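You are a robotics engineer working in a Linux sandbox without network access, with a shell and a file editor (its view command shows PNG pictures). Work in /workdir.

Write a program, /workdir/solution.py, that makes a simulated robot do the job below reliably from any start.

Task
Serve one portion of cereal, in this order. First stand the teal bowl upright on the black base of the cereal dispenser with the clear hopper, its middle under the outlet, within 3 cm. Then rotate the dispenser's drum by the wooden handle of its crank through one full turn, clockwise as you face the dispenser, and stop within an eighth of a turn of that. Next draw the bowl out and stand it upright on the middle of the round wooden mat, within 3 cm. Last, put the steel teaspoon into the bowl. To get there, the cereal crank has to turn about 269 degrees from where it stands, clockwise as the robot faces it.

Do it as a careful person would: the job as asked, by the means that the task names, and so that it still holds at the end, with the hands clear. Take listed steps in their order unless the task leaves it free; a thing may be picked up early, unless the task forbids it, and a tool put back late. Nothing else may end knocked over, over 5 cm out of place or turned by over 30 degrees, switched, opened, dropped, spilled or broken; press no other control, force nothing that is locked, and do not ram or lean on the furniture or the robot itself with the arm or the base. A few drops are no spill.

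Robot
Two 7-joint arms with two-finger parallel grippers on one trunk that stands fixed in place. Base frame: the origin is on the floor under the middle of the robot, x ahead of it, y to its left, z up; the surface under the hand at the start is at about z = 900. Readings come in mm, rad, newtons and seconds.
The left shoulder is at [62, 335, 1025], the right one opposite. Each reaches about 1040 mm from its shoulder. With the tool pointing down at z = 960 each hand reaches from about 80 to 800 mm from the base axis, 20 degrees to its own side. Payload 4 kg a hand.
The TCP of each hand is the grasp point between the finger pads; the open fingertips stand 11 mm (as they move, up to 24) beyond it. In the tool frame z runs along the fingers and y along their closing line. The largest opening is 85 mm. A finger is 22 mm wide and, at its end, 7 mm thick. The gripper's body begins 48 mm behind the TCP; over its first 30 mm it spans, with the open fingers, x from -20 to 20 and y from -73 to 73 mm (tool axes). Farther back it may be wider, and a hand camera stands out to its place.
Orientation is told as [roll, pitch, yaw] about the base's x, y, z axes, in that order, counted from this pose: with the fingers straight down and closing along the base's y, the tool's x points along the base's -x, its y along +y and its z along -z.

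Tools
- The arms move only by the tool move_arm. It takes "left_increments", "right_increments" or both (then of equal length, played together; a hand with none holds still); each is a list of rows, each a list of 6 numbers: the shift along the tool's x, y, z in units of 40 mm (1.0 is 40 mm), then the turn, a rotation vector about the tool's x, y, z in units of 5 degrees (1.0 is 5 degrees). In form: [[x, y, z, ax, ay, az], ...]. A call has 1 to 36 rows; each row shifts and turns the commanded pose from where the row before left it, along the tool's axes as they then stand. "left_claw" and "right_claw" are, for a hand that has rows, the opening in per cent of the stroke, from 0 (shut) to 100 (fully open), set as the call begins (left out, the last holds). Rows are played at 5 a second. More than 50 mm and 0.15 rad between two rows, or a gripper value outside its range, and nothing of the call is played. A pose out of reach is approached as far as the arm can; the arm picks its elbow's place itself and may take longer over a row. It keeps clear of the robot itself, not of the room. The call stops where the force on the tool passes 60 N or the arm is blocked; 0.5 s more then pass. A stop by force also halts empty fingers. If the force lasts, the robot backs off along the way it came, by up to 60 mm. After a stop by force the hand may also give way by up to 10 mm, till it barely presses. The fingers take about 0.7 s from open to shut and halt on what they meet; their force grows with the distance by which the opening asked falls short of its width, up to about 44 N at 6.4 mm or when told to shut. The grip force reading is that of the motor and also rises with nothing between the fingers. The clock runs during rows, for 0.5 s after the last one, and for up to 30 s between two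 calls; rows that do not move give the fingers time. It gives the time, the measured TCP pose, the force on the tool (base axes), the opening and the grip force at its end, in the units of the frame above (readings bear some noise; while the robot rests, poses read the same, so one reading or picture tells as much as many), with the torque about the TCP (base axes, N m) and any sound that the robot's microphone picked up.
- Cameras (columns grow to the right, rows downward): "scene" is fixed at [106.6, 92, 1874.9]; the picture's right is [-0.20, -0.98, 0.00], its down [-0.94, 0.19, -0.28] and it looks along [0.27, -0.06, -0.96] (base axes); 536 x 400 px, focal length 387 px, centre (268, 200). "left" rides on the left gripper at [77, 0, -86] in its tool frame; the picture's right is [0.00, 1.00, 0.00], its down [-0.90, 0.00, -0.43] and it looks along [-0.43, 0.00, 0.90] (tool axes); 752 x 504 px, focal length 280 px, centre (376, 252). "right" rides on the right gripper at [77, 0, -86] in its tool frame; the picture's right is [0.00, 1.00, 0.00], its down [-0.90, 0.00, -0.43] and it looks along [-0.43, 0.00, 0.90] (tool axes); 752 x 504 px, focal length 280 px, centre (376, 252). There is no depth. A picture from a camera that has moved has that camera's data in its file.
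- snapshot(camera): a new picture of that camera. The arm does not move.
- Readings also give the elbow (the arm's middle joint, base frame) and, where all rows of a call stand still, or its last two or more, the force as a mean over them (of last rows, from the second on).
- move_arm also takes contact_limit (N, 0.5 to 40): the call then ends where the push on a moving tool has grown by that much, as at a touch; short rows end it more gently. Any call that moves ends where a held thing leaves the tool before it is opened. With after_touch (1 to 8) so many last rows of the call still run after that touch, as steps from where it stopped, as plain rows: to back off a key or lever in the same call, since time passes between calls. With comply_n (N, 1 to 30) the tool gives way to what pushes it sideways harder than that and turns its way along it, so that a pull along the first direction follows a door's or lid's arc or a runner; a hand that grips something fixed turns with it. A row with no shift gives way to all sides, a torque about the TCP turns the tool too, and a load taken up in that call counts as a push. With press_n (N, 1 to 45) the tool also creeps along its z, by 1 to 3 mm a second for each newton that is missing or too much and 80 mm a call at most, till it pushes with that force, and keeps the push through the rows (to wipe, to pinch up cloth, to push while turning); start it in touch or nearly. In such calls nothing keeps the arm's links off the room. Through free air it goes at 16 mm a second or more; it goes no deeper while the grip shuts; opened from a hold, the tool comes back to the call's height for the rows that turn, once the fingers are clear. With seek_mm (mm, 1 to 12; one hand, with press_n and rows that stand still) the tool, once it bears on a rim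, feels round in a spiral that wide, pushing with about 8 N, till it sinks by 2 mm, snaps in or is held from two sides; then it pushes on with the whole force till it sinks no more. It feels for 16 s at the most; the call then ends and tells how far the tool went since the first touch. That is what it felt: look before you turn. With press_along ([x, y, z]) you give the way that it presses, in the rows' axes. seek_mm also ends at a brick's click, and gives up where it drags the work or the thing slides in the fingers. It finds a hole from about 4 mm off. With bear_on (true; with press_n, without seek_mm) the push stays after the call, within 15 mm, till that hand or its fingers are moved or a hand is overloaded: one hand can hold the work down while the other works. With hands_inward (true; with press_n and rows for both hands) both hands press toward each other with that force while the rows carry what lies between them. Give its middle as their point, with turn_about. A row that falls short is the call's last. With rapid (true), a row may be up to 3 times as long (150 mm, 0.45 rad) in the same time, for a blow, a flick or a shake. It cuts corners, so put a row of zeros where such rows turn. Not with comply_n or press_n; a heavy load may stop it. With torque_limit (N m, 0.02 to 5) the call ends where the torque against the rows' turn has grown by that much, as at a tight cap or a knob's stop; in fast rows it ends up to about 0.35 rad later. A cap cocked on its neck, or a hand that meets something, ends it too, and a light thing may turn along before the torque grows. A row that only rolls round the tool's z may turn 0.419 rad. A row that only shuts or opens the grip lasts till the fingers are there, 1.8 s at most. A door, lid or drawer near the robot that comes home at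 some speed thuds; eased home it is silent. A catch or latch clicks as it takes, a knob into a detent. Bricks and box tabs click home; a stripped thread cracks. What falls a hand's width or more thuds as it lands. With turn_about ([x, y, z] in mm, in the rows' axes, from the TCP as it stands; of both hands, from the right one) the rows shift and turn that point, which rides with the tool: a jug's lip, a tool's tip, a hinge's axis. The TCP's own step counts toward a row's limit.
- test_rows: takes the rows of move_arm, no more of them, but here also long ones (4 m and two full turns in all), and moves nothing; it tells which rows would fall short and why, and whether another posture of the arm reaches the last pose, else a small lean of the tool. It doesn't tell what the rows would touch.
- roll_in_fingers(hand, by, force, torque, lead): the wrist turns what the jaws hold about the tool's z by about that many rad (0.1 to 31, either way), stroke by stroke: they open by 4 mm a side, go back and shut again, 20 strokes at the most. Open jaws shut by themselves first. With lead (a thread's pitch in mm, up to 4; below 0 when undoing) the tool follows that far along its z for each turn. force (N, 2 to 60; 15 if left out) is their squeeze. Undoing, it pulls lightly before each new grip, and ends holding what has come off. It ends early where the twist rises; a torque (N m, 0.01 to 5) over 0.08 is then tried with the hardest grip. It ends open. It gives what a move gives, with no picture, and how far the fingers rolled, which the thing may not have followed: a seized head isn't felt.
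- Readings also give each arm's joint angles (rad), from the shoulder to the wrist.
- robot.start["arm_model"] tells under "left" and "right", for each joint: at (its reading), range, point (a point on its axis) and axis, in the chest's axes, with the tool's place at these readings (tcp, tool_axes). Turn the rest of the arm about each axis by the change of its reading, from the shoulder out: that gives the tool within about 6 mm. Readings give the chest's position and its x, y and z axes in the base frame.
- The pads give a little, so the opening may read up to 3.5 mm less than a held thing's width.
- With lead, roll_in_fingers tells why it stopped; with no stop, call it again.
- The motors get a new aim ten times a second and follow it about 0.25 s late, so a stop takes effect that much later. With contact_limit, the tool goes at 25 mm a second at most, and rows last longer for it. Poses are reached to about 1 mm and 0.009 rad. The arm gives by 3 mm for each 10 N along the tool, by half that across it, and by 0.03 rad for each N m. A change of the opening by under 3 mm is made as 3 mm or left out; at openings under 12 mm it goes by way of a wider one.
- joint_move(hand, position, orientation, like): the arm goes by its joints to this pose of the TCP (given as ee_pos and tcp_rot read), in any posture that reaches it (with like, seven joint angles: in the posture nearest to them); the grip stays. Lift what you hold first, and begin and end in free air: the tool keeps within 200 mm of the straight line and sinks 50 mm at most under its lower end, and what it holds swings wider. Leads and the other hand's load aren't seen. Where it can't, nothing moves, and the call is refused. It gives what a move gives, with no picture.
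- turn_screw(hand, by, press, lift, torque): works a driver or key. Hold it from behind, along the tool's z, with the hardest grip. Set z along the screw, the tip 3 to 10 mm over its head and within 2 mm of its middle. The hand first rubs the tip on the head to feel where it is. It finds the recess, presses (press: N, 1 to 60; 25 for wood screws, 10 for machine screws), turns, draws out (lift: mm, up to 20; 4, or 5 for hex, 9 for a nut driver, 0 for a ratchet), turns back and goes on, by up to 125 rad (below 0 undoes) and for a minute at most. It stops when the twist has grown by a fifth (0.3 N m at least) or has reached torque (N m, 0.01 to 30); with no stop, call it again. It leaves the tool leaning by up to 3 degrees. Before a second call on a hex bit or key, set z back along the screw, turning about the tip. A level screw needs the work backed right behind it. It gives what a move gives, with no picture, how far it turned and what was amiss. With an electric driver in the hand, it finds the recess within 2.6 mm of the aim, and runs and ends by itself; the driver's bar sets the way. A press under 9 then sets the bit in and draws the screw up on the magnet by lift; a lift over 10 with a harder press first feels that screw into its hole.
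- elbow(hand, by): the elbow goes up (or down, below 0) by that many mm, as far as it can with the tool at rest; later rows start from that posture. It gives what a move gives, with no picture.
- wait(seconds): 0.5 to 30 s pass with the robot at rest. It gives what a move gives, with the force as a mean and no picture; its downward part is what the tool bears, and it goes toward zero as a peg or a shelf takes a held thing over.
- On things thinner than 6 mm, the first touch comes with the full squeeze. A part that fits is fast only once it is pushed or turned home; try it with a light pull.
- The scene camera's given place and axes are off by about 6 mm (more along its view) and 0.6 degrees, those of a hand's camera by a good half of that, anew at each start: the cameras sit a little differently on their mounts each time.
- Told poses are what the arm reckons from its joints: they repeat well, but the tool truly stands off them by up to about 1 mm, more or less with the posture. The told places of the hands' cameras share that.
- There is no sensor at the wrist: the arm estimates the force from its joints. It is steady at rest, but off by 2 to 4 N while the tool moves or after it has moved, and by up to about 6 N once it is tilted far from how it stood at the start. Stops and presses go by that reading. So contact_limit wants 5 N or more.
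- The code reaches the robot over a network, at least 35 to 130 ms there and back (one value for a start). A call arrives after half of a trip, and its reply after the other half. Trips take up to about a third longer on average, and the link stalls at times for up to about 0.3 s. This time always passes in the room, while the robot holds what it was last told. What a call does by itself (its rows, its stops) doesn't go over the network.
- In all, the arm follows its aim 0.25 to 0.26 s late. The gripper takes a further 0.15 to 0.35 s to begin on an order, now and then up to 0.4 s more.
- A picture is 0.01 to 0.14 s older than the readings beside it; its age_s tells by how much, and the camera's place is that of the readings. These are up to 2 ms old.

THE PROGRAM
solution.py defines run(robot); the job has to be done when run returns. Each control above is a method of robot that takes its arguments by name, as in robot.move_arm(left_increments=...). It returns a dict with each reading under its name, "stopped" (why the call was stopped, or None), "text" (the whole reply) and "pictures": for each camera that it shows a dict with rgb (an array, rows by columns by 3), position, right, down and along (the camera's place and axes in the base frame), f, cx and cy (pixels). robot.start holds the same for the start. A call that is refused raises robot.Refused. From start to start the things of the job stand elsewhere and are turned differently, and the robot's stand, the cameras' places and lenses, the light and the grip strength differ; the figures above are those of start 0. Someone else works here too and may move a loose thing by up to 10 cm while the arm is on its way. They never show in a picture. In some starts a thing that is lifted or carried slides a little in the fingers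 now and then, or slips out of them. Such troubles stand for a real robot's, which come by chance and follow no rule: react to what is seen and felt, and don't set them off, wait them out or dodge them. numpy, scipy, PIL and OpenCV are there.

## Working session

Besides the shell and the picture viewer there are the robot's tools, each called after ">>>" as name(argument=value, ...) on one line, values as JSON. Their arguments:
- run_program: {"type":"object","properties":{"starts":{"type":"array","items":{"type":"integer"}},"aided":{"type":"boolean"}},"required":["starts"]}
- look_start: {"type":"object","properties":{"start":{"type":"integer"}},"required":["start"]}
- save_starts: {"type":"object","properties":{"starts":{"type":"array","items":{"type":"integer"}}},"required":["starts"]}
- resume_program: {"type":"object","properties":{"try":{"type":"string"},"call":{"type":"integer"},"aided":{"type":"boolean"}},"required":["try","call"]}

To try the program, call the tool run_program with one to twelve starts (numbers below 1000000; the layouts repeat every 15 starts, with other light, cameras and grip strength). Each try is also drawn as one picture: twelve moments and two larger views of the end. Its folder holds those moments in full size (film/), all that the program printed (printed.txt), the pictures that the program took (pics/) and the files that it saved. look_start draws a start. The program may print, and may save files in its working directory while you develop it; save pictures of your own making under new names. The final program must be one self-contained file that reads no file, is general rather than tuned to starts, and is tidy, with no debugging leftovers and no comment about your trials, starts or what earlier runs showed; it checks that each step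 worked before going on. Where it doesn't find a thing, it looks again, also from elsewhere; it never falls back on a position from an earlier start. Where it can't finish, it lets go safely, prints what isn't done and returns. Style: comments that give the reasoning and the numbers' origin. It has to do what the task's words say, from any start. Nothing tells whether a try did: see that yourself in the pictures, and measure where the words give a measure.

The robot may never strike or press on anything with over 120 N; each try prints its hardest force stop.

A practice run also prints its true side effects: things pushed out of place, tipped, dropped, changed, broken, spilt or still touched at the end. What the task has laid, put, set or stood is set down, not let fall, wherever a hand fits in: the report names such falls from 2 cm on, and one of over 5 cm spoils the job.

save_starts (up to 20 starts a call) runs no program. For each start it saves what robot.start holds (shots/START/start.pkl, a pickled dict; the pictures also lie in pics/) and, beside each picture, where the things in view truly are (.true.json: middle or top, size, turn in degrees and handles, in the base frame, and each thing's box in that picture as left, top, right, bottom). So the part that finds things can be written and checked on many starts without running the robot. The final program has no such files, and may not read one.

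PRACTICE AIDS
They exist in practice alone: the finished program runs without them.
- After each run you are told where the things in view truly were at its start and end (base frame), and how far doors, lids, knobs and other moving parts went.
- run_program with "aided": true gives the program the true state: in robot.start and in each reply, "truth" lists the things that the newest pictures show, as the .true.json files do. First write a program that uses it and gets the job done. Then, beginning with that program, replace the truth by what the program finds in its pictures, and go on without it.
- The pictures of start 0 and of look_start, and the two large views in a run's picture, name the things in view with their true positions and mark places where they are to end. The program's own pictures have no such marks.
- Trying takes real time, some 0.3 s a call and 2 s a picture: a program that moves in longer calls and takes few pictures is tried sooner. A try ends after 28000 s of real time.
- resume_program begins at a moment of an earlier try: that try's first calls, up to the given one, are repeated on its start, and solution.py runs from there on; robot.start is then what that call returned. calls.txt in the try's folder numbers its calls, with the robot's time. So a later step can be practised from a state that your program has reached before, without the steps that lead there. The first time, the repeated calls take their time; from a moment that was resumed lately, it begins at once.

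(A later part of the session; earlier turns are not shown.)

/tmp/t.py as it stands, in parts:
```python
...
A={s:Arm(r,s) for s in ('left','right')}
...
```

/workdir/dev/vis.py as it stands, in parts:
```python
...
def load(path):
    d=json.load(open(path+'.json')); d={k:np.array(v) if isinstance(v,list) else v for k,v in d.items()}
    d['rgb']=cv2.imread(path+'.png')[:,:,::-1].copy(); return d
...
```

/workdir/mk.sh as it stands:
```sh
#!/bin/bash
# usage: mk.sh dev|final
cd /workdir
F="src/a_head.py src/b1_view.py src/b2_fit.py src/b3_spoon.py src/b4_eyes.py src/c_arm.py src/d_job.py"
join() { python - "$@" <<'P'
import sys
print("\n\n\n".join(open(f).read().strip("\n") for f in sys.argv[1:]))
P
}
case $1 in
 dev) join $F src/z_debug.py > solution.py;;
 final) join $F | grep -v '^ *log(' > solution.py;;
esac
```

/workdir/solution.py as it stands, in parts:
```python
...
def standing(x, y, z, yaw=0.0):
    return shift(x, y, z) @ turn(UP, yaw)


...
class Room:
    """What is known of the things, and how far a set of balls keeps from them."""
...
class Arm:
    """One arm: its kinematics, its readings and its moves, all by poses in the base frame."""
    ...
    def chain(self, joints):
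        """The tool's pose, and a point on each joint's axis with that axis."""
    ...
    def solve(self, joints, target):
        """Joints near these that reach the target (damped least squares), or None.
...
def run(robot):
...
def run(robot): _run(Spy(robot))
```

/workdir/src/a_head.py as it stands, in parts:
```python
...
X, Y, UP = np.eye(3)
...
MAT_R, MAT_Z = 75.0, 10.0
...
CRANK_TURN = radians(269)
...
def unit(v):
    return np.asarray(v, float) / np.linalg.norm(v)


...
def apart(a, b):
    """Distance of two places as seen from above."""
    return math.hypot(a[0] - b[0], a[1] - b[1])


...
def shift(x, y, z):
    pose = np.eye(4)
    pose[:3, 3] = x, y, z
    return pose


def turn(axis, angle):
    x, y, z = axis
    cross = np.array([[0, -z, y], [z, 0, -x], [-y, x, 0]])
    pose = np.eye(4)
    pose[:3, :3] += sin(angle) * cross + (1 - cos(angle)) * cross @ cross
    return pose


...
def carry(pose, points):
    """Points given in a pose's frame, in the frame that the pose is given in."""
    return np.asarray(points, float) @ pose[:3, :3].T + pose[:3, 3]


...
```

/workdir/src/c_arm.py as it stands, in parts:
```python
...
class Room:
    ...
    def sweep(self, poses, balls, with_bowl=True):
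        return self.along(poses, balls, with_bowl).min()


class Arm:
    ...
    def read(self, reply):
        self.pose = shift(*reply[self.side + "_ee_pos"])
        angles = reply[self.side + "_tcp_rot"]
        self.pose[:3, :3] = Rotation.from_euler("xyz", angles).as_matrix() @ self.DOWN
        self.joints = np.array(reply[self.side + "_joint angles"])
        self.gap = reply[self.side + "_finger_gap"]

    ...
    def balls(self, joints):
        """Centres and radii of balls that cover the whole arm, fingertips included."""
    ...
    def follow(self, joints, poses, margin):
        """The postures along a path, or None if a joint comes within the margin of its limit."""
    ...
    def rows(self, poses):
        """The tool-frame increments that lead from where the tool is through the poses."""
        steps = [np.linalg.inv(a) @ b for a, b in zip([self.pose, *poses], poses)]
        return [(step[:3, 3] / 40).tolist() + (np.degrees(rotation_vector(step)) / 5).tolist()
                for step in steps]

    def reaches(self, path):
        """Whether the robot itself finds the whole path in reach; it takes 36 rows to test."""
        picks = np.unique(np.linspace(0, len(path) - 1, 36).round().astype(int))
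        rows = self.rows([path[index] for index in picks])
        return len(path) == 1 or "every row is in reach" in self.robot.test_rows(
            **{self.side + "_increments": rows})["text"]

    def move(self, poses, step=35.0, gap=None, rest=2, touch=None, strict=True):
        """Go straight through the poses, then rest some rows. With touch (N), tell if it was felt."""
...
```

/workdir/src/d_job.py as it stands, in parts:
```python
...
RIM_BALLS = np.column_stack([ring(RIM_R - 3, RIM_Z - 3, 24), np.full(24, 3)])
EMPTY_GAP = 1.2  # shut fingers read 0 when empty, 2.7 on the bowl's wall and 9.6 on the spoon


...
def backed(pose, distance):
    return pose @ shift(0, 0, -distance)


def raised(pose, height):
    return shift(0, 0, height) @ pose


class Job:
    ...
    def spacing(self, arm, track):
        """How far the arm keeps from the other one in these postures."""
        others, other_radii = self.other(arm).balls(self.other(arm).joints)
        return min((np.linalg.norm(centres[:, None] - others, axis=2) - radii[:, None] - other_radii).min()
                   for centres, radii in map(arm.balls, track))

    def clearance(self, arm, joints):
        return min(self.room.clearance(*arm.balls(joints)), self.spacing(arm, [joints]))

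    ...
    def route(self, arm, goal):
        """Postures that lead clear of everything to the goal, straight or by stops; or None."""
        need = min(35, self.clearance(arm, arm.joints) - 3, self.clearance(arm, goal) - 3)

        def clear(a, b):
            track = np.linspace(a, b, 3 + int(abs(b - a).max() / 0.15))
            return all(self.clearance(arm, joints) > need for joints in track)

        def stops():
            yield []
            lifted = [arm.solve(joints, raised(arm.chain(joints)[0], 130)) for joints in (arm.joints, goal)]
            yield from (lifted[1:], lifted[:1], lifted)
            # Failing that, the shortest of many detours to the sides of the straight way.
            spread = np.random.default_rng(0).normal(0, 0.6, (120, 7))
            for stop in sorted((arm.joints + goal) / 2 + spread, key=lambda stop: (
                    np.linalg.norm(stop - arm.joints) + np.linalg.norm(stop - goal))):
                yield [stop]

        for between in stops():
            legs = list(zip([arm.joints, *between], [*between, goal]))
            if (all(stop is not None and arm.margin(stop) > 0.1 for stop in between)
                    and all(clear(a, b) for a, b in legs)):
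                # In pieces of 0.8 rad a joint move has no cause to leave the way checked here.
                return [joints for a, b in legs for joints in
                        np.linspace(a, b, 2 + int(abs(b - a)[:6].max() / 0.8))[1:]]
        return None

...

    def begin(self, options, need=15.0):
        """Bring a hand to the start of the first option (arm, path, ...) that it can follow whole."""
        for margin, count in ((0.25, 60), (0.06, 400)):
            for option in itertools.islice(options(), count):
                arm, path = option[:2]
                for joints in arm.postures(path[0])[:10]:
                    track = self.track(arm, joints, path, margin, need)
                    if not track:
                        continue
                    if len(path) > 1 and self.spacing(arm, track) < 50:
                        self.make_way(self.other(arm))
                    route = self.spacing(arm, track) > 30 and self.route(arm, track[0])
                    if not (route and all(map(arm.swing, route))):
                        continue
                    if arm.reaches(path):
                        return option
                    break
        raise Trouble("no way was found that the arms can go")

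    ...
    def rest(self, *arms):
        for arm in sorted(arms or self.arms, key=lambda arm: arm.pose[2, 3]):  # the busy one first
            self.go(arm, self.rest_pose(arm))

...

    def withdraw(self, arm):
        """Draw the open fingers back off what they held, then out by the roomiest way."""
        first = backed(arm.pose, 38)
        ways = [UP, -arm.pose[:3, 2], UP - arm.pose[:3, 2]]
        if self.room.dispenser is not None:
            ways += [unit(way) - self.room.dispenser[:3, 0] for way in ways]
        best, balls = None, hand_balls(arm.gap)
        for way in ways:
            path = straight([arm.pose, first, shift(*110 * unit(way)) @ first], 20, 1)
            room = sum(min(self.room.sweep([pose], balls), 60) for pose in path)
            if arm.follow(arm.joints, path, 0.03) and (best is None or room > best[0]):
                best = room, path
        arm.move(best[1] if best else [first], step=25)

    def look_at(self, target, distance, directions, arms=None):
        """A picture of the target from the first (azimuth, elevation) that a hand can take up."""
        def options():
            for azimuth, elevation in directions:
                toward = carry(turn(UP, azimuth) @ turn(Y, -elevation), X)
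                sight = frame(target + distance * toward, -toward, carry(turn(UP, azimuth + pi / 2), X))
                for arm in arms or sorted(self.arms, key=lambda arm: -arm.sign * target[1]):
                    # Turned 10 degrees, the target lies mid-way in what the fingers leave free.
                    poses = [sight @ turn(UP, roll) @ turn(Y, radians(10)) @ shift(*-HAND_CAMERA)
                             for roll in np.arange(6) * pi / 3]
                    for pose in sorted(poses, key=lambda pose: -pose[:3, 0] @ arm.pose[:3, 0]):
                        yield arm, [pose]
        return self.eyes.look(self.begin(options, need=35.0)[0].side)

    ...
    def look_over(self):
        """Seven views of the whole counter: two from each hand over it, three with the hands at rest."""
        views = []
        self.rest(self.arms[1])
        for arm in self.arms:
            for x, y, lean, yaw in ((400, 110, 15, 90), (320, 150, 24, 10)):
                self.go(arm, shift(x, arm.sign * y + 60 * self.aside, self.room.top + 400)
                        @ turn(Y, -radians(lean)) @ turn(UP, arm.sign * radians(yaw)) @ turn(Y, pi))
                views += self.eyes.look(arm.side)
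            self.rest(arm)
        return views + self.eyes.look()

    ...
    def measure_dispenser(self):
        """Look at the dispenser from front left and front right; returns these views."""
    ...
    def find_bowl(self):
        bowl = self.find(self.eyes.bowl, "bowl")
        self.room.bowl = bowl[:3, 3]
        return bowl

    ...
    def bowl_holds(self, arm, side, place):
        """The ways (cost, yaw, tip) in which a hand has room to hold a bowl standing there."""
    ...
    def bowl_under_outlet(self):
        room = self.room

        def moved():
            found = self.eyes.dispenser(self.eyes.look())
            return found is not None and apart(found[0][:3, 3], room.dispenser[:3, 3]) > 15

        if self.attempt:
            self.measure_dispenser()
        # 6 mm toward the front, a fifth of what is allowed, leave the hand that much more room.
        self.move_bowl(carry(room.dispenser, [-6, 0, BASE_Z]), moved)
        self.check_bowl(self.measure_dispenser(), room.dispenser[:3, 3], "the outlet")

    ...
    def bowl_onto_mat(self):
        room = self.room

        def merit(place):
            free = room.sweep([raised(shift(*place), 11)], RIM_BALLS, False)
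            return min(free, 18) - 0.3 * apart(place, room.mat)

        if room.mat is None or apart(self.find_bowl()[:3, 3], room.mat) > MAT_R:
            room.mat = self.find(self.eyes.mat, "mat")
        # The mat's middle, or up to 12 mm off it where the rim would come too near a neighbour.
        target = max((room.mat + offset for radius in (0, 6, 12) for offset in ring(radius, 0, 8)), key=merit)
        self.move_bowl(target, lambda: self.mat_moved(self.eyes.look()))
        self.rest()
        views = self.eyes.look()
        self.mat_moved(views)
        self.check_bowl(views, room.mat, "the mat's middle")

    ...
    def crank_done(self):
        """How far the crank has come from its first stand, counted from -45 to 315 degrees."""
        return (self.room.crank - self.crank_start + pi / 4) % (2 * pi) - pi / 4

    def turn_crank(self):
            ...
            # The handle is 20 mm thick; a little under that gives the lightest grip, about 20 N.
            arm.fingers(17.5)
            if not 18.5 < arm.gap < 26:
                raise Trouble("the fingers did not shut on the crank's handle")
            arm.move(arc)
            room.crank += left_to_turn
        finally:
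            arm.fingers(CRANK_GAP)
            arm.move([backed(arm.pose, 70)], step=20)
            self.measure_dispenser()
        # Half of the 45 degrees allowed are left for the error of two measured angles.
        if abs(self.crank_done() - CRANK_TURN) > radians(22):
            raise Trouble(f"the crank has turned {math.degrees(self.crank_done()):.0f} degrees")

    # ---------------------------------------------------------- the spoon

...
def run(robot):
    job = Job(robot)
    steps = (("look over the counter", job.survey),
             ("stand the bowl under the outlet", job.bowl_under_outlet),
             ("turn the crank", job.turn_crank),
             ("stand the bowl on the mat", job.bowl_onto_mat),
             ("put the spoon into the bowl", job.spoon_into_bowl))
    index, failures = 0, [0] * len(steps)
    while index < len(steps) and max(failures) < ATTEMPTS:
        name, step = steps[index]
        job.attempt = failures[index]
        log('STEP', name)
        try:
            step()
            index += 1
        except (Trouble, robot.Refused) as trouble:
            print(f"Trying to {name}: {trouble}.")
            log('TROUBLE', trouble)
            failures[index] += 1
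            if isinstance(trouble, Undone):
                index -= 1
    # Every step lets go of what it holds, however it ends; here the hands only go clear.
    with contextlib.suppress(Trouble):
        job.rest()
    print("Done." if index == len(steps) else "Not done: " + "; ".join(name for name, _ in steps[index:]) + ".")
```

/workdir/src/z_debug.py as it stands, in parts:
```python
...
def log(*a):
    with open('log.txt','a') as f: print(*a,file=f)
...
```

```bash
cd /workdir; grep -n "TROUBLE\|STEP" runs/008_start44/log.txt; awk '/put the spoon/{f=1} f' runs/008_start44/log.txt | cut -c1-200 | sed 's/ real [0-9]*//' | grep -v "snap" | head -90
```

```text
1:STEP look over the counter
39:STEP stand the bowl under the outlet
93:STEP turn the crank
130:STEP stand the bowl on the mat
179:STEP put the spoon into the bowl
198:TROUBLE the right arm was stopped (stopped in row 27 (right hand): the held thing left the tool)
199:STEP put the spoon into the bowl
216:TROUBLE no way was found that the arms can go
217:STEP put the spoon into the bowl
226:TROUBLE no way was found that the arms can go
227:STEP put the spoon into the bowl
STEP put the spoon into the bowl
candidates (np.float64(0.89), [529.0, -407.0]) (np.float64(0.55), [523.0, -303.0]) (np.float64(0.45), [572.0, -350.0])
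132 joint_move move_spoon begin right t 278.3 [531.0, -412.9, 1034.0] F [-1.6, -0.4, 0.2] gap 52.5 q [-0.2, 0.4, -0.1, 1.4, 0.0, 1.4, -1.2] dq 0.02 
133 test every row is in reach
134 move_arm grasp_spoon fingers right t 280.9 [530.9, -412.7, 1034.4] F [-0.7, -0.7, 0.8] gap 27.6 q [-0.2, 0.4, -0.1, 1.4, 0.0, 1.4, -1.2]  
spoon near 1.234286960871362 [ 1.  -1.4] [ 530.4 -407.6  900. ]
136 move_arm move_spoon grasp_spoon right t 282.9 [531.1, -413.5, 973.1] F [-0.1, 0.6, -1.6] gap 27.6 q [-0.2, 0.5, -0.1, 1.5, 0.1, 1.2, -1.2]  
spoon near 1.2333779883932763 [0. 0.] [ 530.4 -407.6  900. ]
138 move_arm move_spoon grasp_spoon right t 284.9 [532.4, -413.0, 933.5] F [-0.6, -1.1, 0.7] gap 27.6 q [-0.3, 0.5, -0.1, 1.6, 0.1, 1.1, -1.2]  
139 move_arm move_spoon grasp_spoon right t 287.7 [532.7, -412.7, 923.7] F [-1.8, -0.6, 1.3] gap 27.6 q [-0.3, 0.5, -0.1, 1.6, 0.1, 1.1, -1.2]  stopped in row 11 (right hand): the force on th
touch -0.304698302927477
140 move_arm move_spoon grasp_spoon right t 288.8 [532.8, -412.6, 923.7] F [-1.7, -0.4, 2.8] gap 27.6 q [-0.3, 0.5, -0.1, 1.6, 0.1, 1.1, -1.2]  
141 move_arm grasp_spoon fingers right t 291.0 [533.1, -412.4, 924.1] F [-1.1, 1.5, 4.5] gap 9.4 q [-0.3, 0.5, -0.1, 1.6, 0.1, 1.1, -1.2]  
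142 move_arm move_spoon go right t 293.4 [531.7, -413.5, 967.0] F [-0.2, -1.4, -0.5] gap 9.4 q [-0.3, 0.5, -0.1, 1.5, 0.1, 1.2, -1.2]  
143 move_arm move_spoon go right t 299.7 [487.4, 95.3, 971.3] F [-0.6, 0.4, -0.9] gap 0.0 q [0.5, 0.8, -0.6, 0.9, 0.4, 1.5, -0.2]  stopped in row 27 (right hand): the held thing left the tool
144 move_arm move_spoon fingers right t 302.1 [487.4, 95.2, 971.4] F [-0.6, 0.4, -0.9] gap 19.9 q [0.5, 0.8, -0.6, 0.9, 0.4, 1.5, -0.2]  
145 move_arm move_spoon withdraw right t 304.8 [486.7, 94.9, 1119.0] F [-0.4, -0.7, 0.3] gap 19.9 q [0.7, 0.9, -0.6, 0.3, 0.4, 2.0, -0.1]  
TROUBLE the right arm was stopped (stopped in row 27 (right hand): the held thing left the tool)
STEP put the spoon into the bowl
146 joint_move go begin right t 307.6 [458.0, -143.2, 1260.2] F [-1.4, 0.8, -0.8] gap 19.9 q [0.3, 0.3, -0.2, 0.9, 0.1, 1.9, -0.8] dq 0.00 
147 joint_move go begin right t 310.3 [309.9, -289.6, 1300.0] F [-1.9, -0.2, -0.1] gap 19.9 q [-0.1, -0.3, 0.1, 1.4, -0.3, 1.8, -1.5] dq 0.01 
148 joint_move look_at begin left t 312.5 [437.3, 263.5, 1200.2] F [-0.3, -0.7, 0.4] gap 30.1 q [0.4, 0.2, 0.3, 1.2, -0.1, 1.8, -1.9] dq 0.03 
149 joint_move look_at begin left t 314.6 [501.2, 145.3, 1090.6] F [0.1, -0.6, 0.7] gap 30.1 q [0.9, 0.6, 0.5, 1.0, 0.2, 1.8, -2.3] dq 0.01 
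151 joint_move go begin left t 317.0 [437.3, 263.8, 1200.6] F [2.9, -2.1, 1.0] gap 30.1 q [0.4, 0.2, 0.3, 1.2, -0.1, 1.8, -1.9] dq 0.00 
152 joint_move go begin left t 319.1 [310.2, 290.2, 1300.1] F [2.9, -0.5, 0.4] gap 30.1 q [-0.1, -0.3, 0.1, 1.4, -0.3, 1.8, -1.4] dq 0.01 
fit teal [107.] [0.89] [-0.26  3.03  0.24  0.02 -0.01  0.  ]
check the mat's middle [496.3 264.  905.3] [510.5 263.7 910. ] 14 1.1
stripe 0.99988186
153 joint_move go begin left t 327.2 [400.1, 170.8, 1299.9] F [1.5, -1.6, -0.3] gap 30.1 q [0.2, 0.1, -0.4, 1.0, 0.2, 1.9, 1.0] dq 0.01 
155 joint_move go begin left t 331.8 [320.5, 210.1, 1300.3] F [1.3, -0.7, 0.2] gap 30.1 q [0.9, -0.2, 0.1, 1.3, 0.3, 1.8, 2.3] dq 0.03 
157 joint_move go begin left t 338.1 [310.3, 260.0, 1287.7] F [1.8, -0.9, 1.0] gap 30.1 q [0.3, -0.3, 0.1, 1.3, -0.0, 1.8, 0.4] dq 0.04 
158 joint_move go begin left t 344.3 [309.9, 290.4, 1299.7] F [1.9, -1.7, 1.3] gap 30.1 q [-0.1, -0.3, 0.1, 1.4, -0.3, 1.8, -1.4] dq 0.02 
TROUBLE no way was found that the arms can go
STEP put the spoon into the bowl
159 joint_move look_at begin left t 346.4 [375.2, 286.0, 1196.6] F [2.0, -0.2, 1.1] gap 30.1 q [0.3, -0.2, 0.2, 1.6, -0.0, 1.4, -1.6] dq 0.03 
160 joint_move look_at begin left t 348.4 [415.7, 230.6, 1106.5] F [1.6, -0.3, -0.2] gap 30.1 q [0.8, -0.1, 0.3, 1.8, 0.3, 1.1, -1.8] dq 0.04 
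162 joint_move go begin left t 350.6 [375.6, 284.6, 1197.9] F [1.7, -1.7, -0.2] gap 30.1 q [0.3, -0.2, 0.2, 1.6, -0.0, 1.4, -1.6] dq 0.01 
163 joint_move go begin left t 352.6 [309.7, 290.4, 1300.1] F [2.4, 1.1, -0.9] gap 30.1 q [-0.1, -0.3, 0.1, 1.4, -0.3, 1.8, -1.4] dq 0.01 
fit teal [106.] [0.88] [-0.02  2.34  2.36 -0.    0.01  0.  ]
check the mat's middle [495.4 262.2 907.4] [510.5 263.7 910. ] 15 0.6
stripe 0.9364957
TROUBLE no way was found that the arms can go
STEP put the spoon into the bowl
164 joint_move look_at begin left t 355.2 [420.2, 270.6, 1189.1] F [0.9, -0.7, 1.5] gap 30.1 q [0.5, 0.0, 0.4, 1.4, -0.1, 1.6, -2.0] dq 0.10 
165 joint_move look_at begin left t 357.9 [469.0, 179.0, 1108.2] F [0.8, -0.5, 0.3] gap 30.1 q [1.2, 0.3, 0.9, 1.4, 0.1, 1.4, -2.5] dq 0.02 
167 joint_move go begin left t 360.6 [419.2, 269.2, 1190.0] F [2.0, -0.5, -0.7] gap 30.1 q [0.6, 0.0, 0.5, 1.4, -0.1, 1.6, -2.0] dq 0.04 
168 joint_move go begin left t 363.2 [310.1, 290.8, 1300.4] F [2.5, -0.1, -0.4] gap 30.1 q [-0.1, -0.3, 0.1, 1.4, -0.3, 1.8, -1.4] dq 0.02 
fit teal [110.] [0.92] [0.08 2.24 1.91 0.   0.   0.  ]
check the mat's middle [496.  262.5 906.9] [510.5 263.7 910. ] 15 0.3
stripe 0.8665664
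169 joint_move go begin left t 370.9 [400.6, 110.3, 1300.1] F [1.0, 0.7, 2.1] gap 30.1 q [0.5, 0.2, -0.2, 0.9, 0.2, 1.9, 0.9] dq 0.03 
171 joint_move go begin left t 375.3 [320.6, 150.3, 1300.1] F [1.7, -1.4, -0.2] gap 30.1 q [1.1, -0.1, 0.2, 1.2, 0.4, 1.8, 2.1] dq 0.07 
173 joint_move go begin left t 381.5 [319.9, 239.5, 1286.3] F [1.1, -2.3, 0.5] gap 30.1 q [0.6, -0.2, 0.1, 1.3, 0.0, 1.8, 0.3] dq 0.04 
174 joint_move go begin left t 387.4 [310.4, 290.1, 1300.4] F [-0.3, -0.3, -0.6] gap 30.1 q [-0.1, -0.3, 0.1, 1.4, -0.3, 1.8, -1.4] dq 0.01 
175 joint_move go begin right t 395.0 [400.0, -109.7, 1299.8] F [-0.5, 0.4, 1.4] gap 19.9 q [0.6, 0.2, -0.2, 0.9, 0.2, 1.9, 0.9] dq 0.02 
177 joint_move go begin right t 399.5 [319.9, -149.7, 1300.0] F [-2.2, 0.5, -0.1] gap 19.9 q [1.1, -0.1, 0.1, 1.2, 0.4, 1.8, 2.1] dq 0.09 
179 joint_move go begin right t 405.6 [319.8, -238.5, 1286.6] F [-2.2, 1.4, -0.6] gap 19.9 q [0.5, -0.2, 0.1, 1.3, 0.0, 1.8, 0.3] dq 0.02 
180 joint_move go begin right t 411.6 [310.0, -290.6, 1299.9] F [-2.1, -0.3, -0.3] gap 19.9 q [-0.1, -0.3, 0.1, 1.4, -0.3, 1.8, -1.4] dq 0.01 
candidates (np.float64(1.03), [486.0, 86.0]) (np.float64(0.55), [394.0, -406.0]) (np.float64(0.54), [382.0, 74.0])
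184 joint_move move_spoon begin left t 418.0 [491.8, 86.7, 1033.4] F [1.1, -0.3, 4.6] gap 30.1 q [0.4, 0.5, -0.1, 1.3, 0.1, 1.4, -0.7] dq 0.02 
185 test every row is in reach
186 move_arm grasp_spoon fingers left t 420.0 [491.8, 87.2, 1033.7] F [2.0, -0.2, 4.6] gap 26.9 q [0.4, 0.5, -0.1, 1.3, 0.1, 1.4, -0.7]  
spoon near 1.1502734573406417 [ 3.  -1.4] [488.5  88.  900. ]
188 move_arm move_spoon grasp_spoon left t 422.0 [494.2, 89.9, 974.3] F [2.7, -0.8, 2.3] gap 26.9 q [0.4, 0.5, -0.1, 1.4, 0.1, 1.2, -0.8]  
spoon near 1.1472495427026583 [ 0. -0.] [488.5  88.  900. ]
190 move_arm move_spoon grasp_spoon left t 424.0 [494.6, 88.9, 933.0] F [1.0, 0.0, 4.2] gap 26.9 q [0.4, 0.5, -0.1, 1.5, 0.1, 1.1, -0.8]  
191 move_arm move_spoon grasp_spoon left t 426.6 [494.7, 89.0, 924.1] F [1.8, 0.3, 4.1] gap 26.9 q [0.4, 0.6, -0.1, 1.5, 0.1, 1.1, -0.8]  stopped in row 10 (left hand): the force on the tool
touch 0.09530169707250025
192 move_arm move_spoon grasp_spoon left t 427.7 [494.8, 89.0, 924.0] F [1.8, 0.3, 5.6] gap 26.9 q [0.4, 0.6, -0.1, 1.5, 0.1, 1.1, -0.8]  
193 move_arm grasp_spoon fingers left t 429.9 [494.8, 88.6, 924.5] F [2.6, -0.5, 4.2] gap 9.4 q [0.4, 0.6, -0.1, 1.5, 0.1, 1.1, -0.8]  
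194 move_arm move_spoon go left t 432.4 [494.4, 89.6, 967.2] F [1.0, -0.1, -0.9] gap 9.4 q [0.4, 0.5, -0.1, 1.4, 0.1, 1.2, -0.8]  
195 move_arm move_spoon go left t 434.6 [494.8, 97.3, 968.8] F [0.0, -0.8, 0.3] gap 9.4 q [0.3, 0.5, -0.2, 1.4, 0.1, 1.2, -0.2]  
fit teal [12.] [0.8] [ 8.   11.04  0.18  0.    0.    0.  ]
199 move_arm move_spoon go left t 438.8 [518.8, 254.5, 1031.8] F [0.4, -1.1, -0.1] gap 9.4 q [-0.1, 0.1, -0.2, 2.0, -0.2, 0.6, 0.4]  
200 move_arm move_spoon go left t 443.1 [518.7, 253.6, 975.4] F [0.8, 1.0, 3.4] gap 9.4 q [-0.1, 0.2, -0.2, 2.1, -0.3, 0.4, 0.5]  
201 move_arm move_spoon fingers left t 445.3 [518.9, 253.6, 974.7] F [1.5, 0.6, 2.0] gap 19.6 q [-0.1, 0.2, -0.2, 2.1, -0.3, 0.4, 0.5]  
202 move_arm move_spoon withdraw left t 448.0 [500.8, 260.6, 1117.5] F [0.9, -0.1, 0.8] gap 19.6 q [-0.1, -0.0, -0.1, 1.8, -0.2, 0.9, 0.4]  
203 joint_move go begin left t 451.5 [426.0, 279.0, 1214.2] F [1.4, -0.4, -1.5] gap 19.6 q [-0.1, -0.2, -0.1, 1.6, -0.3, 1.3, -0.5] dq 0.02 
204 joint_move go begin left t 455.0 [309.8, 290.1, 1300.6] F [4.2, 0.2, -0.5] gap 19.6 q [-0.1, -0.3, 0.1, 1.4, -0.3, 1.8, -1.4] dq 0.02 
205 joint_move look_at begin left t 457.6 [420.5, 270.5, 1189.9] F [-0.5, -1.0, 1.5] gap 19.6 q [0.4, 0.0, 0.4, 1.4, -0.1, 1.6, -2.0] dq 0.12 
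206 joint_move look_at begin left t 460.2 [469.7, 179.3, 1107.9] F [-0.5, -1.3, 1.8] gap 19.6 q [1.2, 0.3, 0.9, 1.4, 0.1, 1.4, -2.5] dq 0.02 
208 joint_move go begin left t 463.0 [420.0, 269.7, 1190.0] F [2.1, -0.9, 0.2] gap 19.6 q [0.6, 0.0, 0.5, 1.4, -0.1, 1.6, -2.0] dq 0.07 
209 joint_move go begin left t 465.5 [310.0, 290.3, 1300.1] F [1.5, 1.3, -1.0] gap 19.6 q [-0.1, -0.3, 0.1, 1.4, -0.3, 1.8, -1.4] dq 0.01 
fit teal [110.] [0.92] [-0.04  2.28  2.09  0.   -0.    0.  ]
check the mat's middle [496.  262.5 907.1] [510.5 263.7 910. ] 15 0.3
stripe 0.0
```

```bash
cd /workdir; cp src/d_job.py dev/d_job_v8.py; python - <<'P'
import re
p='src/d_job.py'; s=open(p).read()
def rep(a,b,n=1):
    global s
    assert s.count(a)==n,(a,s.count(a)); s=s.replace(a,b)
rep('''EMPTY_GAP = 1.2  # shut fingers read 0 when empty, 2.7 on the bowl's wall and 9.6 on the spoon
''','''EMPTY_GAP = 1.2  # shut fingers read 0 when empty, 3 to 6 on the bowl's wall and 9.5 on the spoon
# A joint move keeps to the way planned for it only roughly, so it begins and ends this far from
# everything. Nearer in, the hand goes by straight rows.
OPEN_AIR = 60.0
''')
rep('''        need = min(35, self.clearance(arm, arm.joints) - 3, self.clearance(arm, goal) - 3)

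        def clear(a, b):
            track = np.linspace(a, b, 3 + int(abs(b - a).max() / 0.15))
            return all(self.clearance(arm, joints) > need for joints in track)
''','''        need = min(40, self.clearance(arm, arm.joints) - 3, self.clearance(arm, goal) - 3)

        def clear(a, b):
            share = 0.0
            while share < 1:
                joints = a + share * (b - a)
                spare = self.clearance(arm, joints) - need
                if spare < 0:
                    return False
                # On to where a part of the arm could first have used up the room to spare.
                travel = arm.balls(joints + 0.01 * (b - a))[0] - arm.balls(joints)[0]
                share += 0.01 * np.clip(spare, 8, 80) / max(np.linalg.norm(travel, axis=1).max(), 0.1)
            return True
''')
rep('''    def begin(self, options, need=15.0):''','''    def way_out(self, arm, joints, pose):
        """Poses that lead up or frontward into the open, 15 mm apart, and the posture at their end."""
        facing = turn(UP, pi if self.room.dispenser is None else self.room.front)
        strides = [15 * unit(carry(facing, way)) for way in itertools.product((0, 1), (0, -1, 1), (1, 0))
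                   if way[0] or way[2]]
        poses, free = [pose], self.room.clearance(*arm.balls(joints))
        while free < OPEN_AIR and len(poses) < 13:
            onward = [(shift(*stride) @ poses[-1]) for stride in strides]
            steps = [(self.room.clearance(*arm.balls(track[0])), track[0], pose) for pose in onward
                     if (track := arm.follow(joints, [pose], 0.05))]
            best = max(steps, key=lambda step: step[0], default=None)
            if best is None or best[0] < free - 2:
                break
            free, joints, pose = best
            poses.append(pose)
        return poses[1:], joints

    def swing(self, arm, goal):
        """Come out into the open and go by the joints to a posture; False if there is no way."""
        if poses := self.way_out(arm, arm.joints, arm.pose)[0]:
            arm.move(poses, strict=False)
        route = self.route(arm, goal)
        return route is not None and all(map(arm.swing, route))

    def begin(self, options, need=15.0):''')
rep('''                    route = self.spacing(arm, track) > 30 and self.route(arm, track[0])
                    if not (route and all(map(arm.swing, route))):
                        continue
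                    if arm.reaches(path):
                        return option
                    break
''','''                    way, entry = self.way_out(arm, track[0], path[0])
                    log('way', len(way), round(self.room.clearance(*arm.balls(track[0]))), round(self.room.clearance(*arm.balls(entry))))
                    if self.spacing(arm, [entry, *track]) < 30 or not self.swing(arm, entry):
                        continue
                    if not arm.reaches(way[::-1] + path):
                        break
                    if way:
                        arm.move([*way[::-1], path[0]])
                    return option
''')
a=s.index('    def withdraw(self, arm):'); b=s.index('    def look_at(')
s=s[:a]+'''    def withdraw(self, arm):
        """Draw the open fingers back off what they held, which reaches 26 mm up their pads."""
        arm.move([backed(arm.pose, 38)], step=20, strict=False)

'''+s[b:]
rep('''shift(x, arm.sign * y + 60 * self.aside, self.room.top + 400)''','''shift(x, arm.sign * (y + 35 * (self.attempt % 3)), self.room.top + 400)''')
rep('''        if room.mat is None or apart(self.find_bowl()[:3, 3], room.mat) > MAT_R:
''','''        if self.attempt:
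            self.measure_dispenser()
        if room.mat is None or apart(self.find_bowl()[:3, 3], room.mat) > MAT_R:
''')
rep('''            arm.move([backed(arm.pose, 70)], step=20)
            self.measure_dispenser()
        # Half of the 45 degrees allowed are left for the error of two measured angles.
''','''            arm.move([backed(arm.pose, 70)], step=20)
        self.check_crank()

    def check_crank(self):
        self.measure_dispenser()
        # Half of the 45 degrees allowed are left for the error of two measured angles.
''')
rep('''        room = self.room
        self.rest()
        left_to_turn = CRANK_TURN - self.crank_done()
''','''        room = self.room
        if self.attempt:
            self.measure_dispenser()
        self.rest()
        left_to_turn = CRANK_TURN - self.crank_done()
''')
rep('''             ("put the spoon into the bowl", job.spoon_into_bowl))''','''             ("put the spoon into the bowl", job.spoon_into_bowl),
             ("leave the crank at its full turn", job.check_crank))''')
open(p,'w').write(s)
P
cat dev/fake.py | head -120; cat src/b_stub.py
```

```text
"""Kinematic stand-in for the robot, to check the planner offline with the truth stub."""
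import sys,pickle,json,os,time,numpy as np
os.chdir('/tmp'); G={}; exec(open('/workdir/solution.py').read(),G)
from scipy.spatial.transform import Rotation
class Fake:
    class Refused(Exception): pass
    def __init__(s,n):
        s.start=pickle.load(open(f'/workdir/shots/{n}/start.pkl','rb')); T={}
        for c in ['scene','left','right']:
            for t in json.load(open(f'/workdir/shots/{n}/pics/000_{c}.true.json'))['things']: T.setdefault(t['name'],t)
        sp=T['crock spigot']; yaw=T['spot under the cereal dispenser']['yaw']; F=G['standing'](*sp['pivot'][:2],0,np.radians(yaw+90))
        T['water crock']=dict(name='water crock',centre=G['carry'](F,[129,0,0]),yaw=yaw); T['sandwich press plate']=dict(name='sandwich press plate',handles=[G['carry'](F,[-27,680,0])])
        s.T=T; s.start['truth']=list(T.values()); s.state={k:v for k,v in s.start.items() if k not in('pictures','text')}
        s.A={h:G['Arm'](s,h) for h in ('left','right')}; s.held=None
    def put(s,h,q):
        P=s.A[h].chain(q)[0]; s.state=dict(s.state)
        s.state[h+'_joint angles']=q.tolist(); s.state[h+'_ee_pos']=P[:3,3].round(1).tolist(); s.state[h+'_tcp_rot']=Rotation.from_matrix(P[:3,:3]@np.diag([-1,1,-1])).as_euler('xyz').tolist(); s.A[h].read(s.state)
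    def joint_move(s,hand,position,orientation,like): s.put(hand,np.array(like)); return s.state
    def test_rows(s,**k): return {'text':'every row is in reach'}
    def snapshot(s,camera): return dict(truth=list(s.T.values()),pictures={camera:dict(position=[0,0,0])})
    def move_arm(s,**k):
        h='left' if 'left_increments' in k else 'right'; a=s.A[h]; P=a.pose; q=a.joints
        for r in k[h+'_increments']:
            assert np.linalg.norm(r[:3])*40<=50 and np.radians(np.linalg.norm(r[3:])*5)<=.15
            D=np.eye(4); D[:3,3]=np.array(r[:3])*40; D[:3,:3]=Rotation.from_rotvec(np.radians(r[3:])*5).as_matrix(); P=P@D
            n=a.solve(q,P); q=q if n is None else n
        s.put(h,q)
        if h+'_claw' in k:
            g=k[h+'_claw']*.85; z=a.pose[2,3]
            if g==0 and z>935: g=2.7; s.held=True
            elif g==0: g=7
            elif g<19: g=20; s.T['cereal crank']['now']=360
            elif s.held:
                s.held=None; c=a.pose[:3,3]+(83 if a.pose[2,2]>-.85 else 69)*G['unit'](a.pose[:3,2]*[1,1,0]); s.T['cereal bowl'].update(centre=c,foot_top_z=[911])
            s.state[h+'_finger_gap']=g
        return s.state
for n in map(int,sys.argv[1:]):
    if os.path.exists('log.txt'): os.remove('log.txt')
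    print('==',n); t=time.time(); J=G['Job']; ob=J.begin
    def b(self,o,need=15.,ob=ob):
        t=time.time(); r=ob(self,o,need)
        if len(r)>2: print('   ',r[0].side,[np.degrees(x).round().tolist() if isinstance(x,(float,tuple)) and len(np.atleast_1d(x))<3 else (np.degrees(np.arcsin(x[0,2])).round(),x[0,0].round()) if isinstance(x,np.ndarray) else x for x in r[2:]],'%.1fs'%(time.time()-t))
        return r
    J.begin=b; G['ATTEMPTS']=1; G['run'](Fake(n)); J.begin=ob; print('   %.1f s'%(time.time()-t), open('log.txt').read().count('joint_move'),'swings')
HAND_CAMERA = np.array([77.0, 0.0, -86.0])
class Eyes:
    def __init__(s,robot,room,arms): s.robot,s.room,s.arms=robot,room,arms; s.T={}; s.note(robot.start)
    def note(s,r):
        for t in r['truth']: s.T[t['name']]=t
    def first_views(s): return [1,2]
    def look(s,*cams):
        for c in cams: s.note(s.robot.snapshot(camera=c))
        return list(cams)
    def calibrate(s,v): pass
    def dispenser(s,v,g=None):
        t=s.T['spot under the cereal dispenser']; c=s.T['cereal crank']
        return standing(*t['top'][:2],900,radians(t['yaw']+90)),radians(c['now'])
    def crock(s,v):
        t=s.T.get('crock spigot'); yaw=s.T['spot under the cereal dispenser']['yaw']
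        return t and standing(*t['pivot'][:2],900,radians(yaw+90))@shift(160,0,0)
    def press(s,v):
        t=s.T.get('sandwich press plate')
        return t and standing(*t['handles'][0][:2],900,radians(s.T['spot under the cereal dispenser']['yaw']+90))@shift(160,0,0)
    def bowl(s,v,g=None):
        t=s.T['cereal bowl']; return shift(*t['centre'][:2],t['foot_top_z'][0])
    def held_bowl(s,v,g): return g
    def mat(s,v,g=None): return np.array([*s.T['trivet']['centre'][:2],910.])
    def spoon(s,v,g=None):
        t=s.T['teaspoon']; return standing(*t['centre'][:2],900,radians(t['yaw']+180))@shift(-74,0,0)
```

```bash
cd /workdir; grep -h obstacles runs/008_*/log.txt; python - <<'P'
import json
T={}
for c in ['scene','left','right']:
    for t in json.load(open(f'/workdir/shots/6/pics/000_{c}.true.json'))['things']: T.setdefault(t['name'],t)
for k,t in T.items(): print(k,{a:b for a,b in t.items() if a in('centre','top','yaw','pivot','size','handles')})
P
cat dev/data.py | head -40; ls dev
```

```text
obstacles [ -33. -319.    0.] [-55. 360.   0.]
obstacles [  20. -246.    0.] [ -4. 434.   0.]
obstacles [  17. -292.    0.] [ -5. 387.   0.]
obstacles [  17. -245.    0.] [ -3. 432.   0.]
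cereal bowl {'centre': [576.0, 21.0, 930.0], 'size': [144.0, 144.0, 59.0], 'yaw': -47.0}
spot under the cereal dispenser {'top': [783.0, -151.0, 912.0], 'size': [30.0, 30.0], 'yaw': -135.0}
cereal crank {'centre': [719.0, -113.0, 1063.0], 'handles': [[702.0, -107.0, 1062.0]], 'pivot': [754.0, -122.0, 1063.0]}
trivet {'centre': [711.0, 136.0, 905.0], 'size': [150.0, 150.0, 10.0], 'yaw': -39.0}
teaspoon {'centre': [517.0, -137.0, 903.0], 'size': [128.0, 26.0, 6.0], 'yaw': 31.0}
crock spigot {'centre': [508.0, -226.0, 1128.0], 'handles': [[508.0, -226.0, 1138.0]], 'pivot': [509.0, -226.0, 1107.0]}
dish brush {'centre': [316.0, -165.0, 920.0], 'size': [250.0, 50.0, 39.0], 'yaw': 45.0, 'handles': [[271.0, -211.0, 913.0]]}
water crock {'centre': [600.0, -318.0, 1078.0], 'size': [220.0, 282.0, 363.0], 'yaw': -135.0}
"""Load a run's pictures with their truth and robot state."""
import json,glob,os,numpy as np,cv2
def pic(path):
    d=json.load(open(path[:-4]+'.json')); d['rgb']=cv2.imread(path)[:,:,::-1].copy(); return d
def run_views(run):
    files=sorted(glob.glob(f'/workdir/runs/{run}/pics/*.png'),key=lambda p:(int(os.path.basename(p).split('_')[0]),p))
    rows=[json.loads(l) for l in open(f'/workdir/runs/{run}/views.jsonl')]
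    files=[f for f in files if not os.path.basename(f).startswith('000')]
    for f,r in zip(files,rows):
        assert r['camera'] in f,(f,r['camera']); r['file']=f
    return rows[:len(files)]
cal_006_start16.pkl
cal_006_start17.pkl
cal_006_start18.pkl
cal_006_start20.pkl
cal_006_start21.pkl
cal_006_start22.pkl
cal_006_start23.pkl
cal_006_start24.pkl
cal_006_start25.pkl
cal_006_start26.pkl
cal_006_start27.pkl
cal_006_start29.pkl
cal_007_start16.pkl
cal_007_start17.pkl
cal_007_start18.pkl
cal_007_start20.pkl
cal_007_start24.pkl
cal_007_start25.pkl
d_job_old.py
d_job_v8.py
data.py
dbg1.py
dbg2.py
dbg3.py
ev.py
fake.py
far.txt
kin.py
lib0.py
lib1.py
sp.pkl
sp0.pkl
sp1.pkl
t_base.py
t_bowl.py
t_cal.py
t_col.py
t_crop.py
t_dims.py
t_dims2.py
t_disp.py
t_near.py
t_obs.py
t_show.py
t_spoon.py
t_x.py
vis.py
```

```bash
cd /workdir; ./mk.sh dev; cat > dev/fake.py <<'P'
"""Kinematic stand-in for robot and eyes: checks the planner offline and records the least clearance of joint moves."""
import sys,pickle,json,os,time,numpy as np
os.makedirs('/tmp/f%d'%os.getpid(),exist_ok=True); os.chdir('/tmp/f%d'%os.getpid()); exec(open('/workdir/solution.py').read(),globals())
rng=np.random.default_rng(int(os.environ.get('SEED',0))); JIT=float(os.environ.get('JIT',0))
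class Fake:
    class Refused(Exception): pass
    def __init__(s,n):
        s.start=pickle.load(open(f'/workdir/shots/{n}/start.pkl','rb')); T={}
        for c in ['scene','left','right']:
            for t in json.load(open(f'/workdir/shots/{n}/pics/000_{c}.true.json'))['things']: T.setdefault(t['name'],t)
        sp=T['crock spigot']; t=T['spot under the cereal dispenser']; yaw=radians(t['yaw']+90); F=standing(*sp['pivot'][:2],900,yaw)
        s.disp=standing(*t['top'][:2],900,yaw); s.crock=F@shift(129,0,0); s.press=F@shift(108,680,0); s.crank=radians(91.2)
        s.bowl=np.array([*T['cereal bowl']['centre'][:2],900.]); s.mat=np.array([*T['trivet']['centre'][:2],910.])
        t=T['teaspoon']; s.spoon=standing(*t['centre'][:2],900,radians(t['yaw']+180))@shift(-74,0,0)
        s.state={k:v for k,v in s.start.items() if k not in('pictures','text')}
        s.A={h:Arm(s,h) for h in ('left','right')}; s.held=None; s.least=[]; s.job=None
        if JIT:
            def free(p,r): return s.room().clearance(np.array([p+[0,0,r+15]]),np.array([r]),False)>10 and carry(np.linalg.inv(s.disp),p)[0]<-60
            for _ in range(200):
                b=s.bowl+[*rng.uniform(-JIT,JIT,2),0]
                if free(b,72) and apart(b,s.mat)>150 and carry(np.linalg.inv(s.disp),b)[0]<-165: s.bowl=b; break
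            for _ in range(200):
                p=shift(*rng.uniform(-JIT,JIT,2),0)@s.spoon@turn(UP,rng.uniform(-.4,.4)); c=carry(p,[70,0,0])
                if free(c,60) and apart(c,s.mat)>140: s.spoon=p; break
    def room(s):
        r=Room(); r.dispenser,r.crock,r.press,r.crank,r.bowl=s.disp,s.crock,s.press,s.crank,s.bowl; return r
    def put(s,h,q):
        P=s.A[h].chain(q)[0]; s.state=dict(s.state,stopped=None)
        s.state[h+'_joint angles']=q.tolist(); s.state[h+'_ee_pos']=P[:3,3].round(1).tolist(); s.state[h+'_tcp_rot']=Rotation.from_matrix(P[:3,:3]@np.diag([-1,1,-1])).as_euler('xyz').tolist(); s.A[h].read(s.state)
    def joint_move(s,hand,position,orientation,like):
        a=s.A[hand]; r=s.room()
        s.least.append((round(min(r.clearance(*a.balls(q)) for q in np.linspace(a.joints,like,25))),sys._getframe(5).f_code.co_name))
        s.put(hand,np.array(like)); return s.state
    def test_rows(s,**k): return {'text':'every row is in reach'}
    def move_arm(s,**k):
        h='left' if 'left_increments' in k else 'right'; a=s.A[h]; P=a.pose; q=a.joints
        for r in k[h+'_increments']:
            assert np.linalg.norm(r[:3])*40<=50 and np.radians(np.linalg.norm(r[3:])*5)<=.15
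            D=np.eye(4); D[:3,3]=np.array(r[:3])*40; D[:3,:3]=Rotation.from_rotvec(np.radians(r[3:])*5).as_matrix(); P=P@D
            n=a.solve(q,P); q=q if n is None else n
        s.put(h,q)
        if h+'_claw' in k:
            g=k[h+'_claw']*.85; z=a.pose[2,3]
            if g==0 and z>940: g=2.7; s.held=True
            elif g==0: g=9.5
            elif g<19: g=20; s.crank=radians(360)
            elif s.held:
                s.held=None; c=a.pose[:3,3]+(83 if a.pose[2,2]>-.85 else 69)*unit(a.pose[:3,2]*[1,1,0]); s.bowl=np.array([*c[:2],911.])
            s.state[h+'_finger_gap']=g; a.gap=g
        return s.state
class Eyes:
    def __init__(s,robot,room,arms): s.f=robot.r
    def look(s,*c): return [0]
    def dispenser(s,v,g=None): return s.f.disp,s.f.crank
    def crock(s,v,y): return s.f.crock
    def press(s,v,y): return s.f.press
    def bowl(s,v,g=None): return shift(*s.f.bowl)
    def held_bowl(s,v,g,t): return g
    def mat(s,v,g=None): return s.f.mat
    def spoon_candidates(s,v): return [(1,s.f.spoon)]
    def spoon(s,v,g): return s.f.spoon
    def spoon_in_bowl(s,v,b): return True
calibrate=lambda v,t: t
ATTEMPTS=1
for n in map(int,sys.argv[1:]):
    if os.path.exists('log.txt'): os.remove('log.txt')
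    print('==',n,end=' '); t=time.time(); f=Fake(n); run(f); L=open('log.txt').read().split('\n')
    print('   %.0f s'%(time.time()-t), len(f.least),'swings',[l[0] for l in sorted(f.least)[:4]],[l[4:] for l in L if l.startswith('way') and not (l.startswith('way 0') and int(l.split()[-1])>=60)])
P
(python dev/fake.py 0 1 2 3 4 5 6 7 > /tmp/a.txt 2>&1 &  python dev/fake.py 8 9 10 11 12 13 14 > /tmp/b.txt 2>&1; wait); cat /tmp/a.txt /tmp/b.txt
```

```text
== 0 Done.
   4 s 75 swings [42, 43, 43, 47] ['4 39 66', '6 32 63', '4 30 64', '3 26 71']
== 1 Done.
   7 s 104 swings [38, 44, 45, 46] ['7 26 44', '12 32 38', '4 31 66']
== 2 Trying to stand the bowl on the mat: no way was found that the arms can go.
Not done: stand the bowl on the mat; put the spoon into the bowl; leave the crank at its full turn.
   18 s 55 swings [49, 50, 68, 69] ['2 32 62']
== 3 Done.
   4 s 77 swings [50, 51, 60, 63] ['2 32 62', '4 13 68', '4 13 68', '4 12 68', '4 13 68', '3 31 67', '3 29 70']
== 4 Done.
   4 s 87 swings [49, 50, 51, 61] ['2 32 62', '4 13 68', '8 29 66']
== 5 Done.
   11 s 104 swings [47, 48, 56, 56] ['6 51 57', '12 32 57', '12 32 57', '12 32 57', '5 31 68']
== 6 Done.
   4 s 82 swings [40, 43, 58, 59] ['2 32 62', '4 36 66', '4 15 73']
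== 7 Trying to stand the bowl on the mat: no way was found that the arms can go.
Not done: stand the bowl on the mat; put the spoon into the bowl; leave the crank at its full turn.
   17 s 69 swings [41, 41, 44, 45] ['2 32 62']
== 8 Done.
   5 s 98 swings [43, 43, 44, 48] ['2 32 62', '2 36 60']
== 9 Done.
   4 s 106 swings [41, 42, 43, 55] ['2 32 62', '3 31 66', '2 44 73']
== 10 Done.
   5 s 101 swings [40, 48, 57, 62] ['2 32 61', '3 31 67']
== 11 Done.
   4 s 88 swings [42, 42, 42, 42] ['2 32 62', '2 36 60']
== 12 Trying to stand the bowl on the mat: no way was found that the arms can go.
Not done: stand the bowl on the mat; put the spoon into the bowl; leave the crank at its full turn.
   17 s 47 swings [48, 49, 53, 58] ['2 32 62']
== 13 Done.
   5 s 83 swings [43, 49, 49, 57] ['2 32 62', '3 31 67', '3 30 72']
== 14 Trying to stand the bowl on the mat: no way was found that the arms can go.
Not done: stand the bowl on the mat; put the spoon into the bowl; leave the crank at its full turn.
   14 s 44 swings [45, 47, 59, 60] ['2 32 62']
```

```bash
cd /workdir; cat > /tmp/dbg.py <<'P'
import sys
sys.argv=['x']
exec(open('/workdir/dev/fake.py').read())
for n in (2,7,12,14):
    f=Fake(n)
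    ob=Job.bowl_options
    def bo(self,source,target):
        D=np.linalg.inv(self.room.dispenser)
        print(n,'src',carry(D,source).round(),'tgt',carry(D,target).round(),'mat',carry(D,f.mat).round(),'press',carry(D,f.press[:3,3]).round(),'crock',carry(D,f.crock[:3,3]).round(),
          'rim free',self.room.sweep([raised(shift(*target), 11)], RIM_BALLS, False).round(),[[len(self.bowl_holds(a,s,p)) for a in self.arms for s in (1,-1)] for p in (source,target)])
        o=ob(self,source,target); print('  options',len(list(itertools.islice(o(),50))))
        return o
    Job.bowl_options=bo; run(f); Job.bowl_options=ob
P
python /tmp/dbg.py
```

```text
2 src [-267.  100.    0.] tgt [-6.  0. 12.] mat [-292.  395.   10.] press [-70. 360.   0.] crock [ -49. -320.    0.] rim free 34.0 [[11, 11, 12, 12], [6, 6, 6, 7]]
  options 50
2 src [-7.  0. 11.] tgt [-292.  395.   10.] mat [-292.  395.   10.] press [-70. 360.   0.] crock [ -49. -320.    0.] rim free -3.0 [[7, 7, 8, 9], [11, 11, 6, 6]]
  options 0
Trying to stand the bowl on the mat: no way was found that the arms can go.
Not done: stand the bowl on the mat; put the spoon into the bowl; leave the crank at its full turn.
7 src [-304.  194.    0.] tgt [-6.  0. 12.] mat [-261.  420.   10.] press [-32. 326.   0.] crock [ -11. -354.    0.] rim free 34.0 [[14, 14, 13, 13], [6, 4, 8, 6]]
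  options 50
7 src [-7.  0. 11.] tgt [-261.  420.   10.] mat [-261.  420.   10.] press [-32. 326.   0.] crock [ -11. -354.    0.] rim free -3.0 [[6, 4, 10, 8], [11, 11, 7, 7]]
  options 0
Trying to stand the bowl on the mat: no way was found that the arms can go.
Not done: stand the bowl on the mat; put the spoon into the bowl; leave the crank at its full turn.
12 src [-215.   14.    0.] tgt [-6.  0. 12.] mat [-243.  276.   10.] press [-32. 391.   0.] crock [ -11. -289.    0.] rim free 34.0 [[8, 8, 11, 12], [6, 6, 6, 7]]
  options 50
12 src [-7.  0. 11.] tgt [-243.  276.   10.] mat [-243.  276.   10.] press [-32. 391.   0.] crock [ -11. -289.    0.] rim free -3.0 [[5, 5, 7, 9], [11, 11, 10, 10]]
  options 0
Trying to stand the bowl on the mat: no way was found that the arms can go.
Not done: stand the bowl on the mat; put the spoon into the bowl; leave the crank at its full turn.
14 src [-247.  106.    0.] tgt [-6.  0. 12.] mat [-250.  318.   10.] press [-32. 433.   0.] crock [ -11. -247.    0.] rim free 34.0 [[13, 13, 9, 10], [6, 6, 4, 4]]
  options 50
14 src [-7.  0. 11.] tgt [-250.  318.   10.] mat [-250.  318.   10.] press [-32. 433.   0.] crock [ -11. -247.    0.] rim free -3.0 [[6, 7, 4, 5], [13, 13, 6, 6]]
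  options 0
Trying to stand the bowl on the mat: no way was found that the arms can go.
Not done: stand the bowl on the mat; put the spoon into the bowl; leave the crank at its full turn.
```

```bash
cd /workdir; sed -i 's/F@shift(129,0,0)/F@shift(157,0,0)/; s/F@shift(108,680,0)/F@shift(137,679,0)/' dev/fake.py; (python dev/fake.py 0 1 2 3 4 5 6 7 > /tmp/a.txt 2>&1 &  python dev/fake.py 8 9 10 11 12 13 14 > /tmp/b.txt 2>&1; wait); cat /tmp/a.txt /tmp/b.txt | paste - -
```

```text
== 0 Done.	   4 s 68 swings [44, 45, 45, 45] ['4 39 66', '6 32 63', '4 36 65', '1 45 61']
== 1 Done.	   7 s 103 swings [38, 44, 45, 47] ['7 26 44', '12 32 38', '3 31 64']
== 2 Done.	   4 s 87 swings [49, 50, 59, 65] ['2 32 62', '4 31 61']
== 3 Done.	   4 s 77 swings [50, 51, 63, 64] ['2 32 62', '4 13 68', '4 13 68', '4 12 68', '4 13 68', '3 31 67', '2 42 72']
== 4 Done.	   4 s 87 swings [49, 50, 51, 61] ['2 32 62', '4 13 68', '7 35 67']
== 5 Done.	   11 s 104 swings [47, 48, 52, 56] ['6 51 57', '12 32 57', '12 32 57', '12 32 57', '4 31 63']
== 6 Done.	   4 s 81 swings [44, 47, 50, 58] ['2 32 62', '3 36 61', '3 33 72']
== 7 Done.	   5 s 102 swings [41, 41, 44, 45] ['2 32 62', '4 13 68']
== 8 Done.	   5 s 98 swings [43, 43, 48, 53] ['2 32 62', '2 36 60']
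== 9 Done.	   4 s 106 swings [41, 42, 43, 46] ['2 32 62', '3 31 66']
== 10 Done.	   5 s 106 swings [40, 41, 48, 54] ['2 32 61', '3 31 67']
== 11 Done.	   4 s 87 swings [42, 42, 42, 42] ['2 32 62', '2 36 60']
== 12 Done.	   4 s 71 swings [48, 49, 53, 58] ['2 32 62', '2 36 60']
== 13 Done.	   4 s 78 swings [49, 49, 56, 57] ['2 32 62', '5 31 64', '2 43 73']
== 14 Done.	   3 s 63 swings [56, 58, 58, 59] ['2 32 62', '4 18 65']
```

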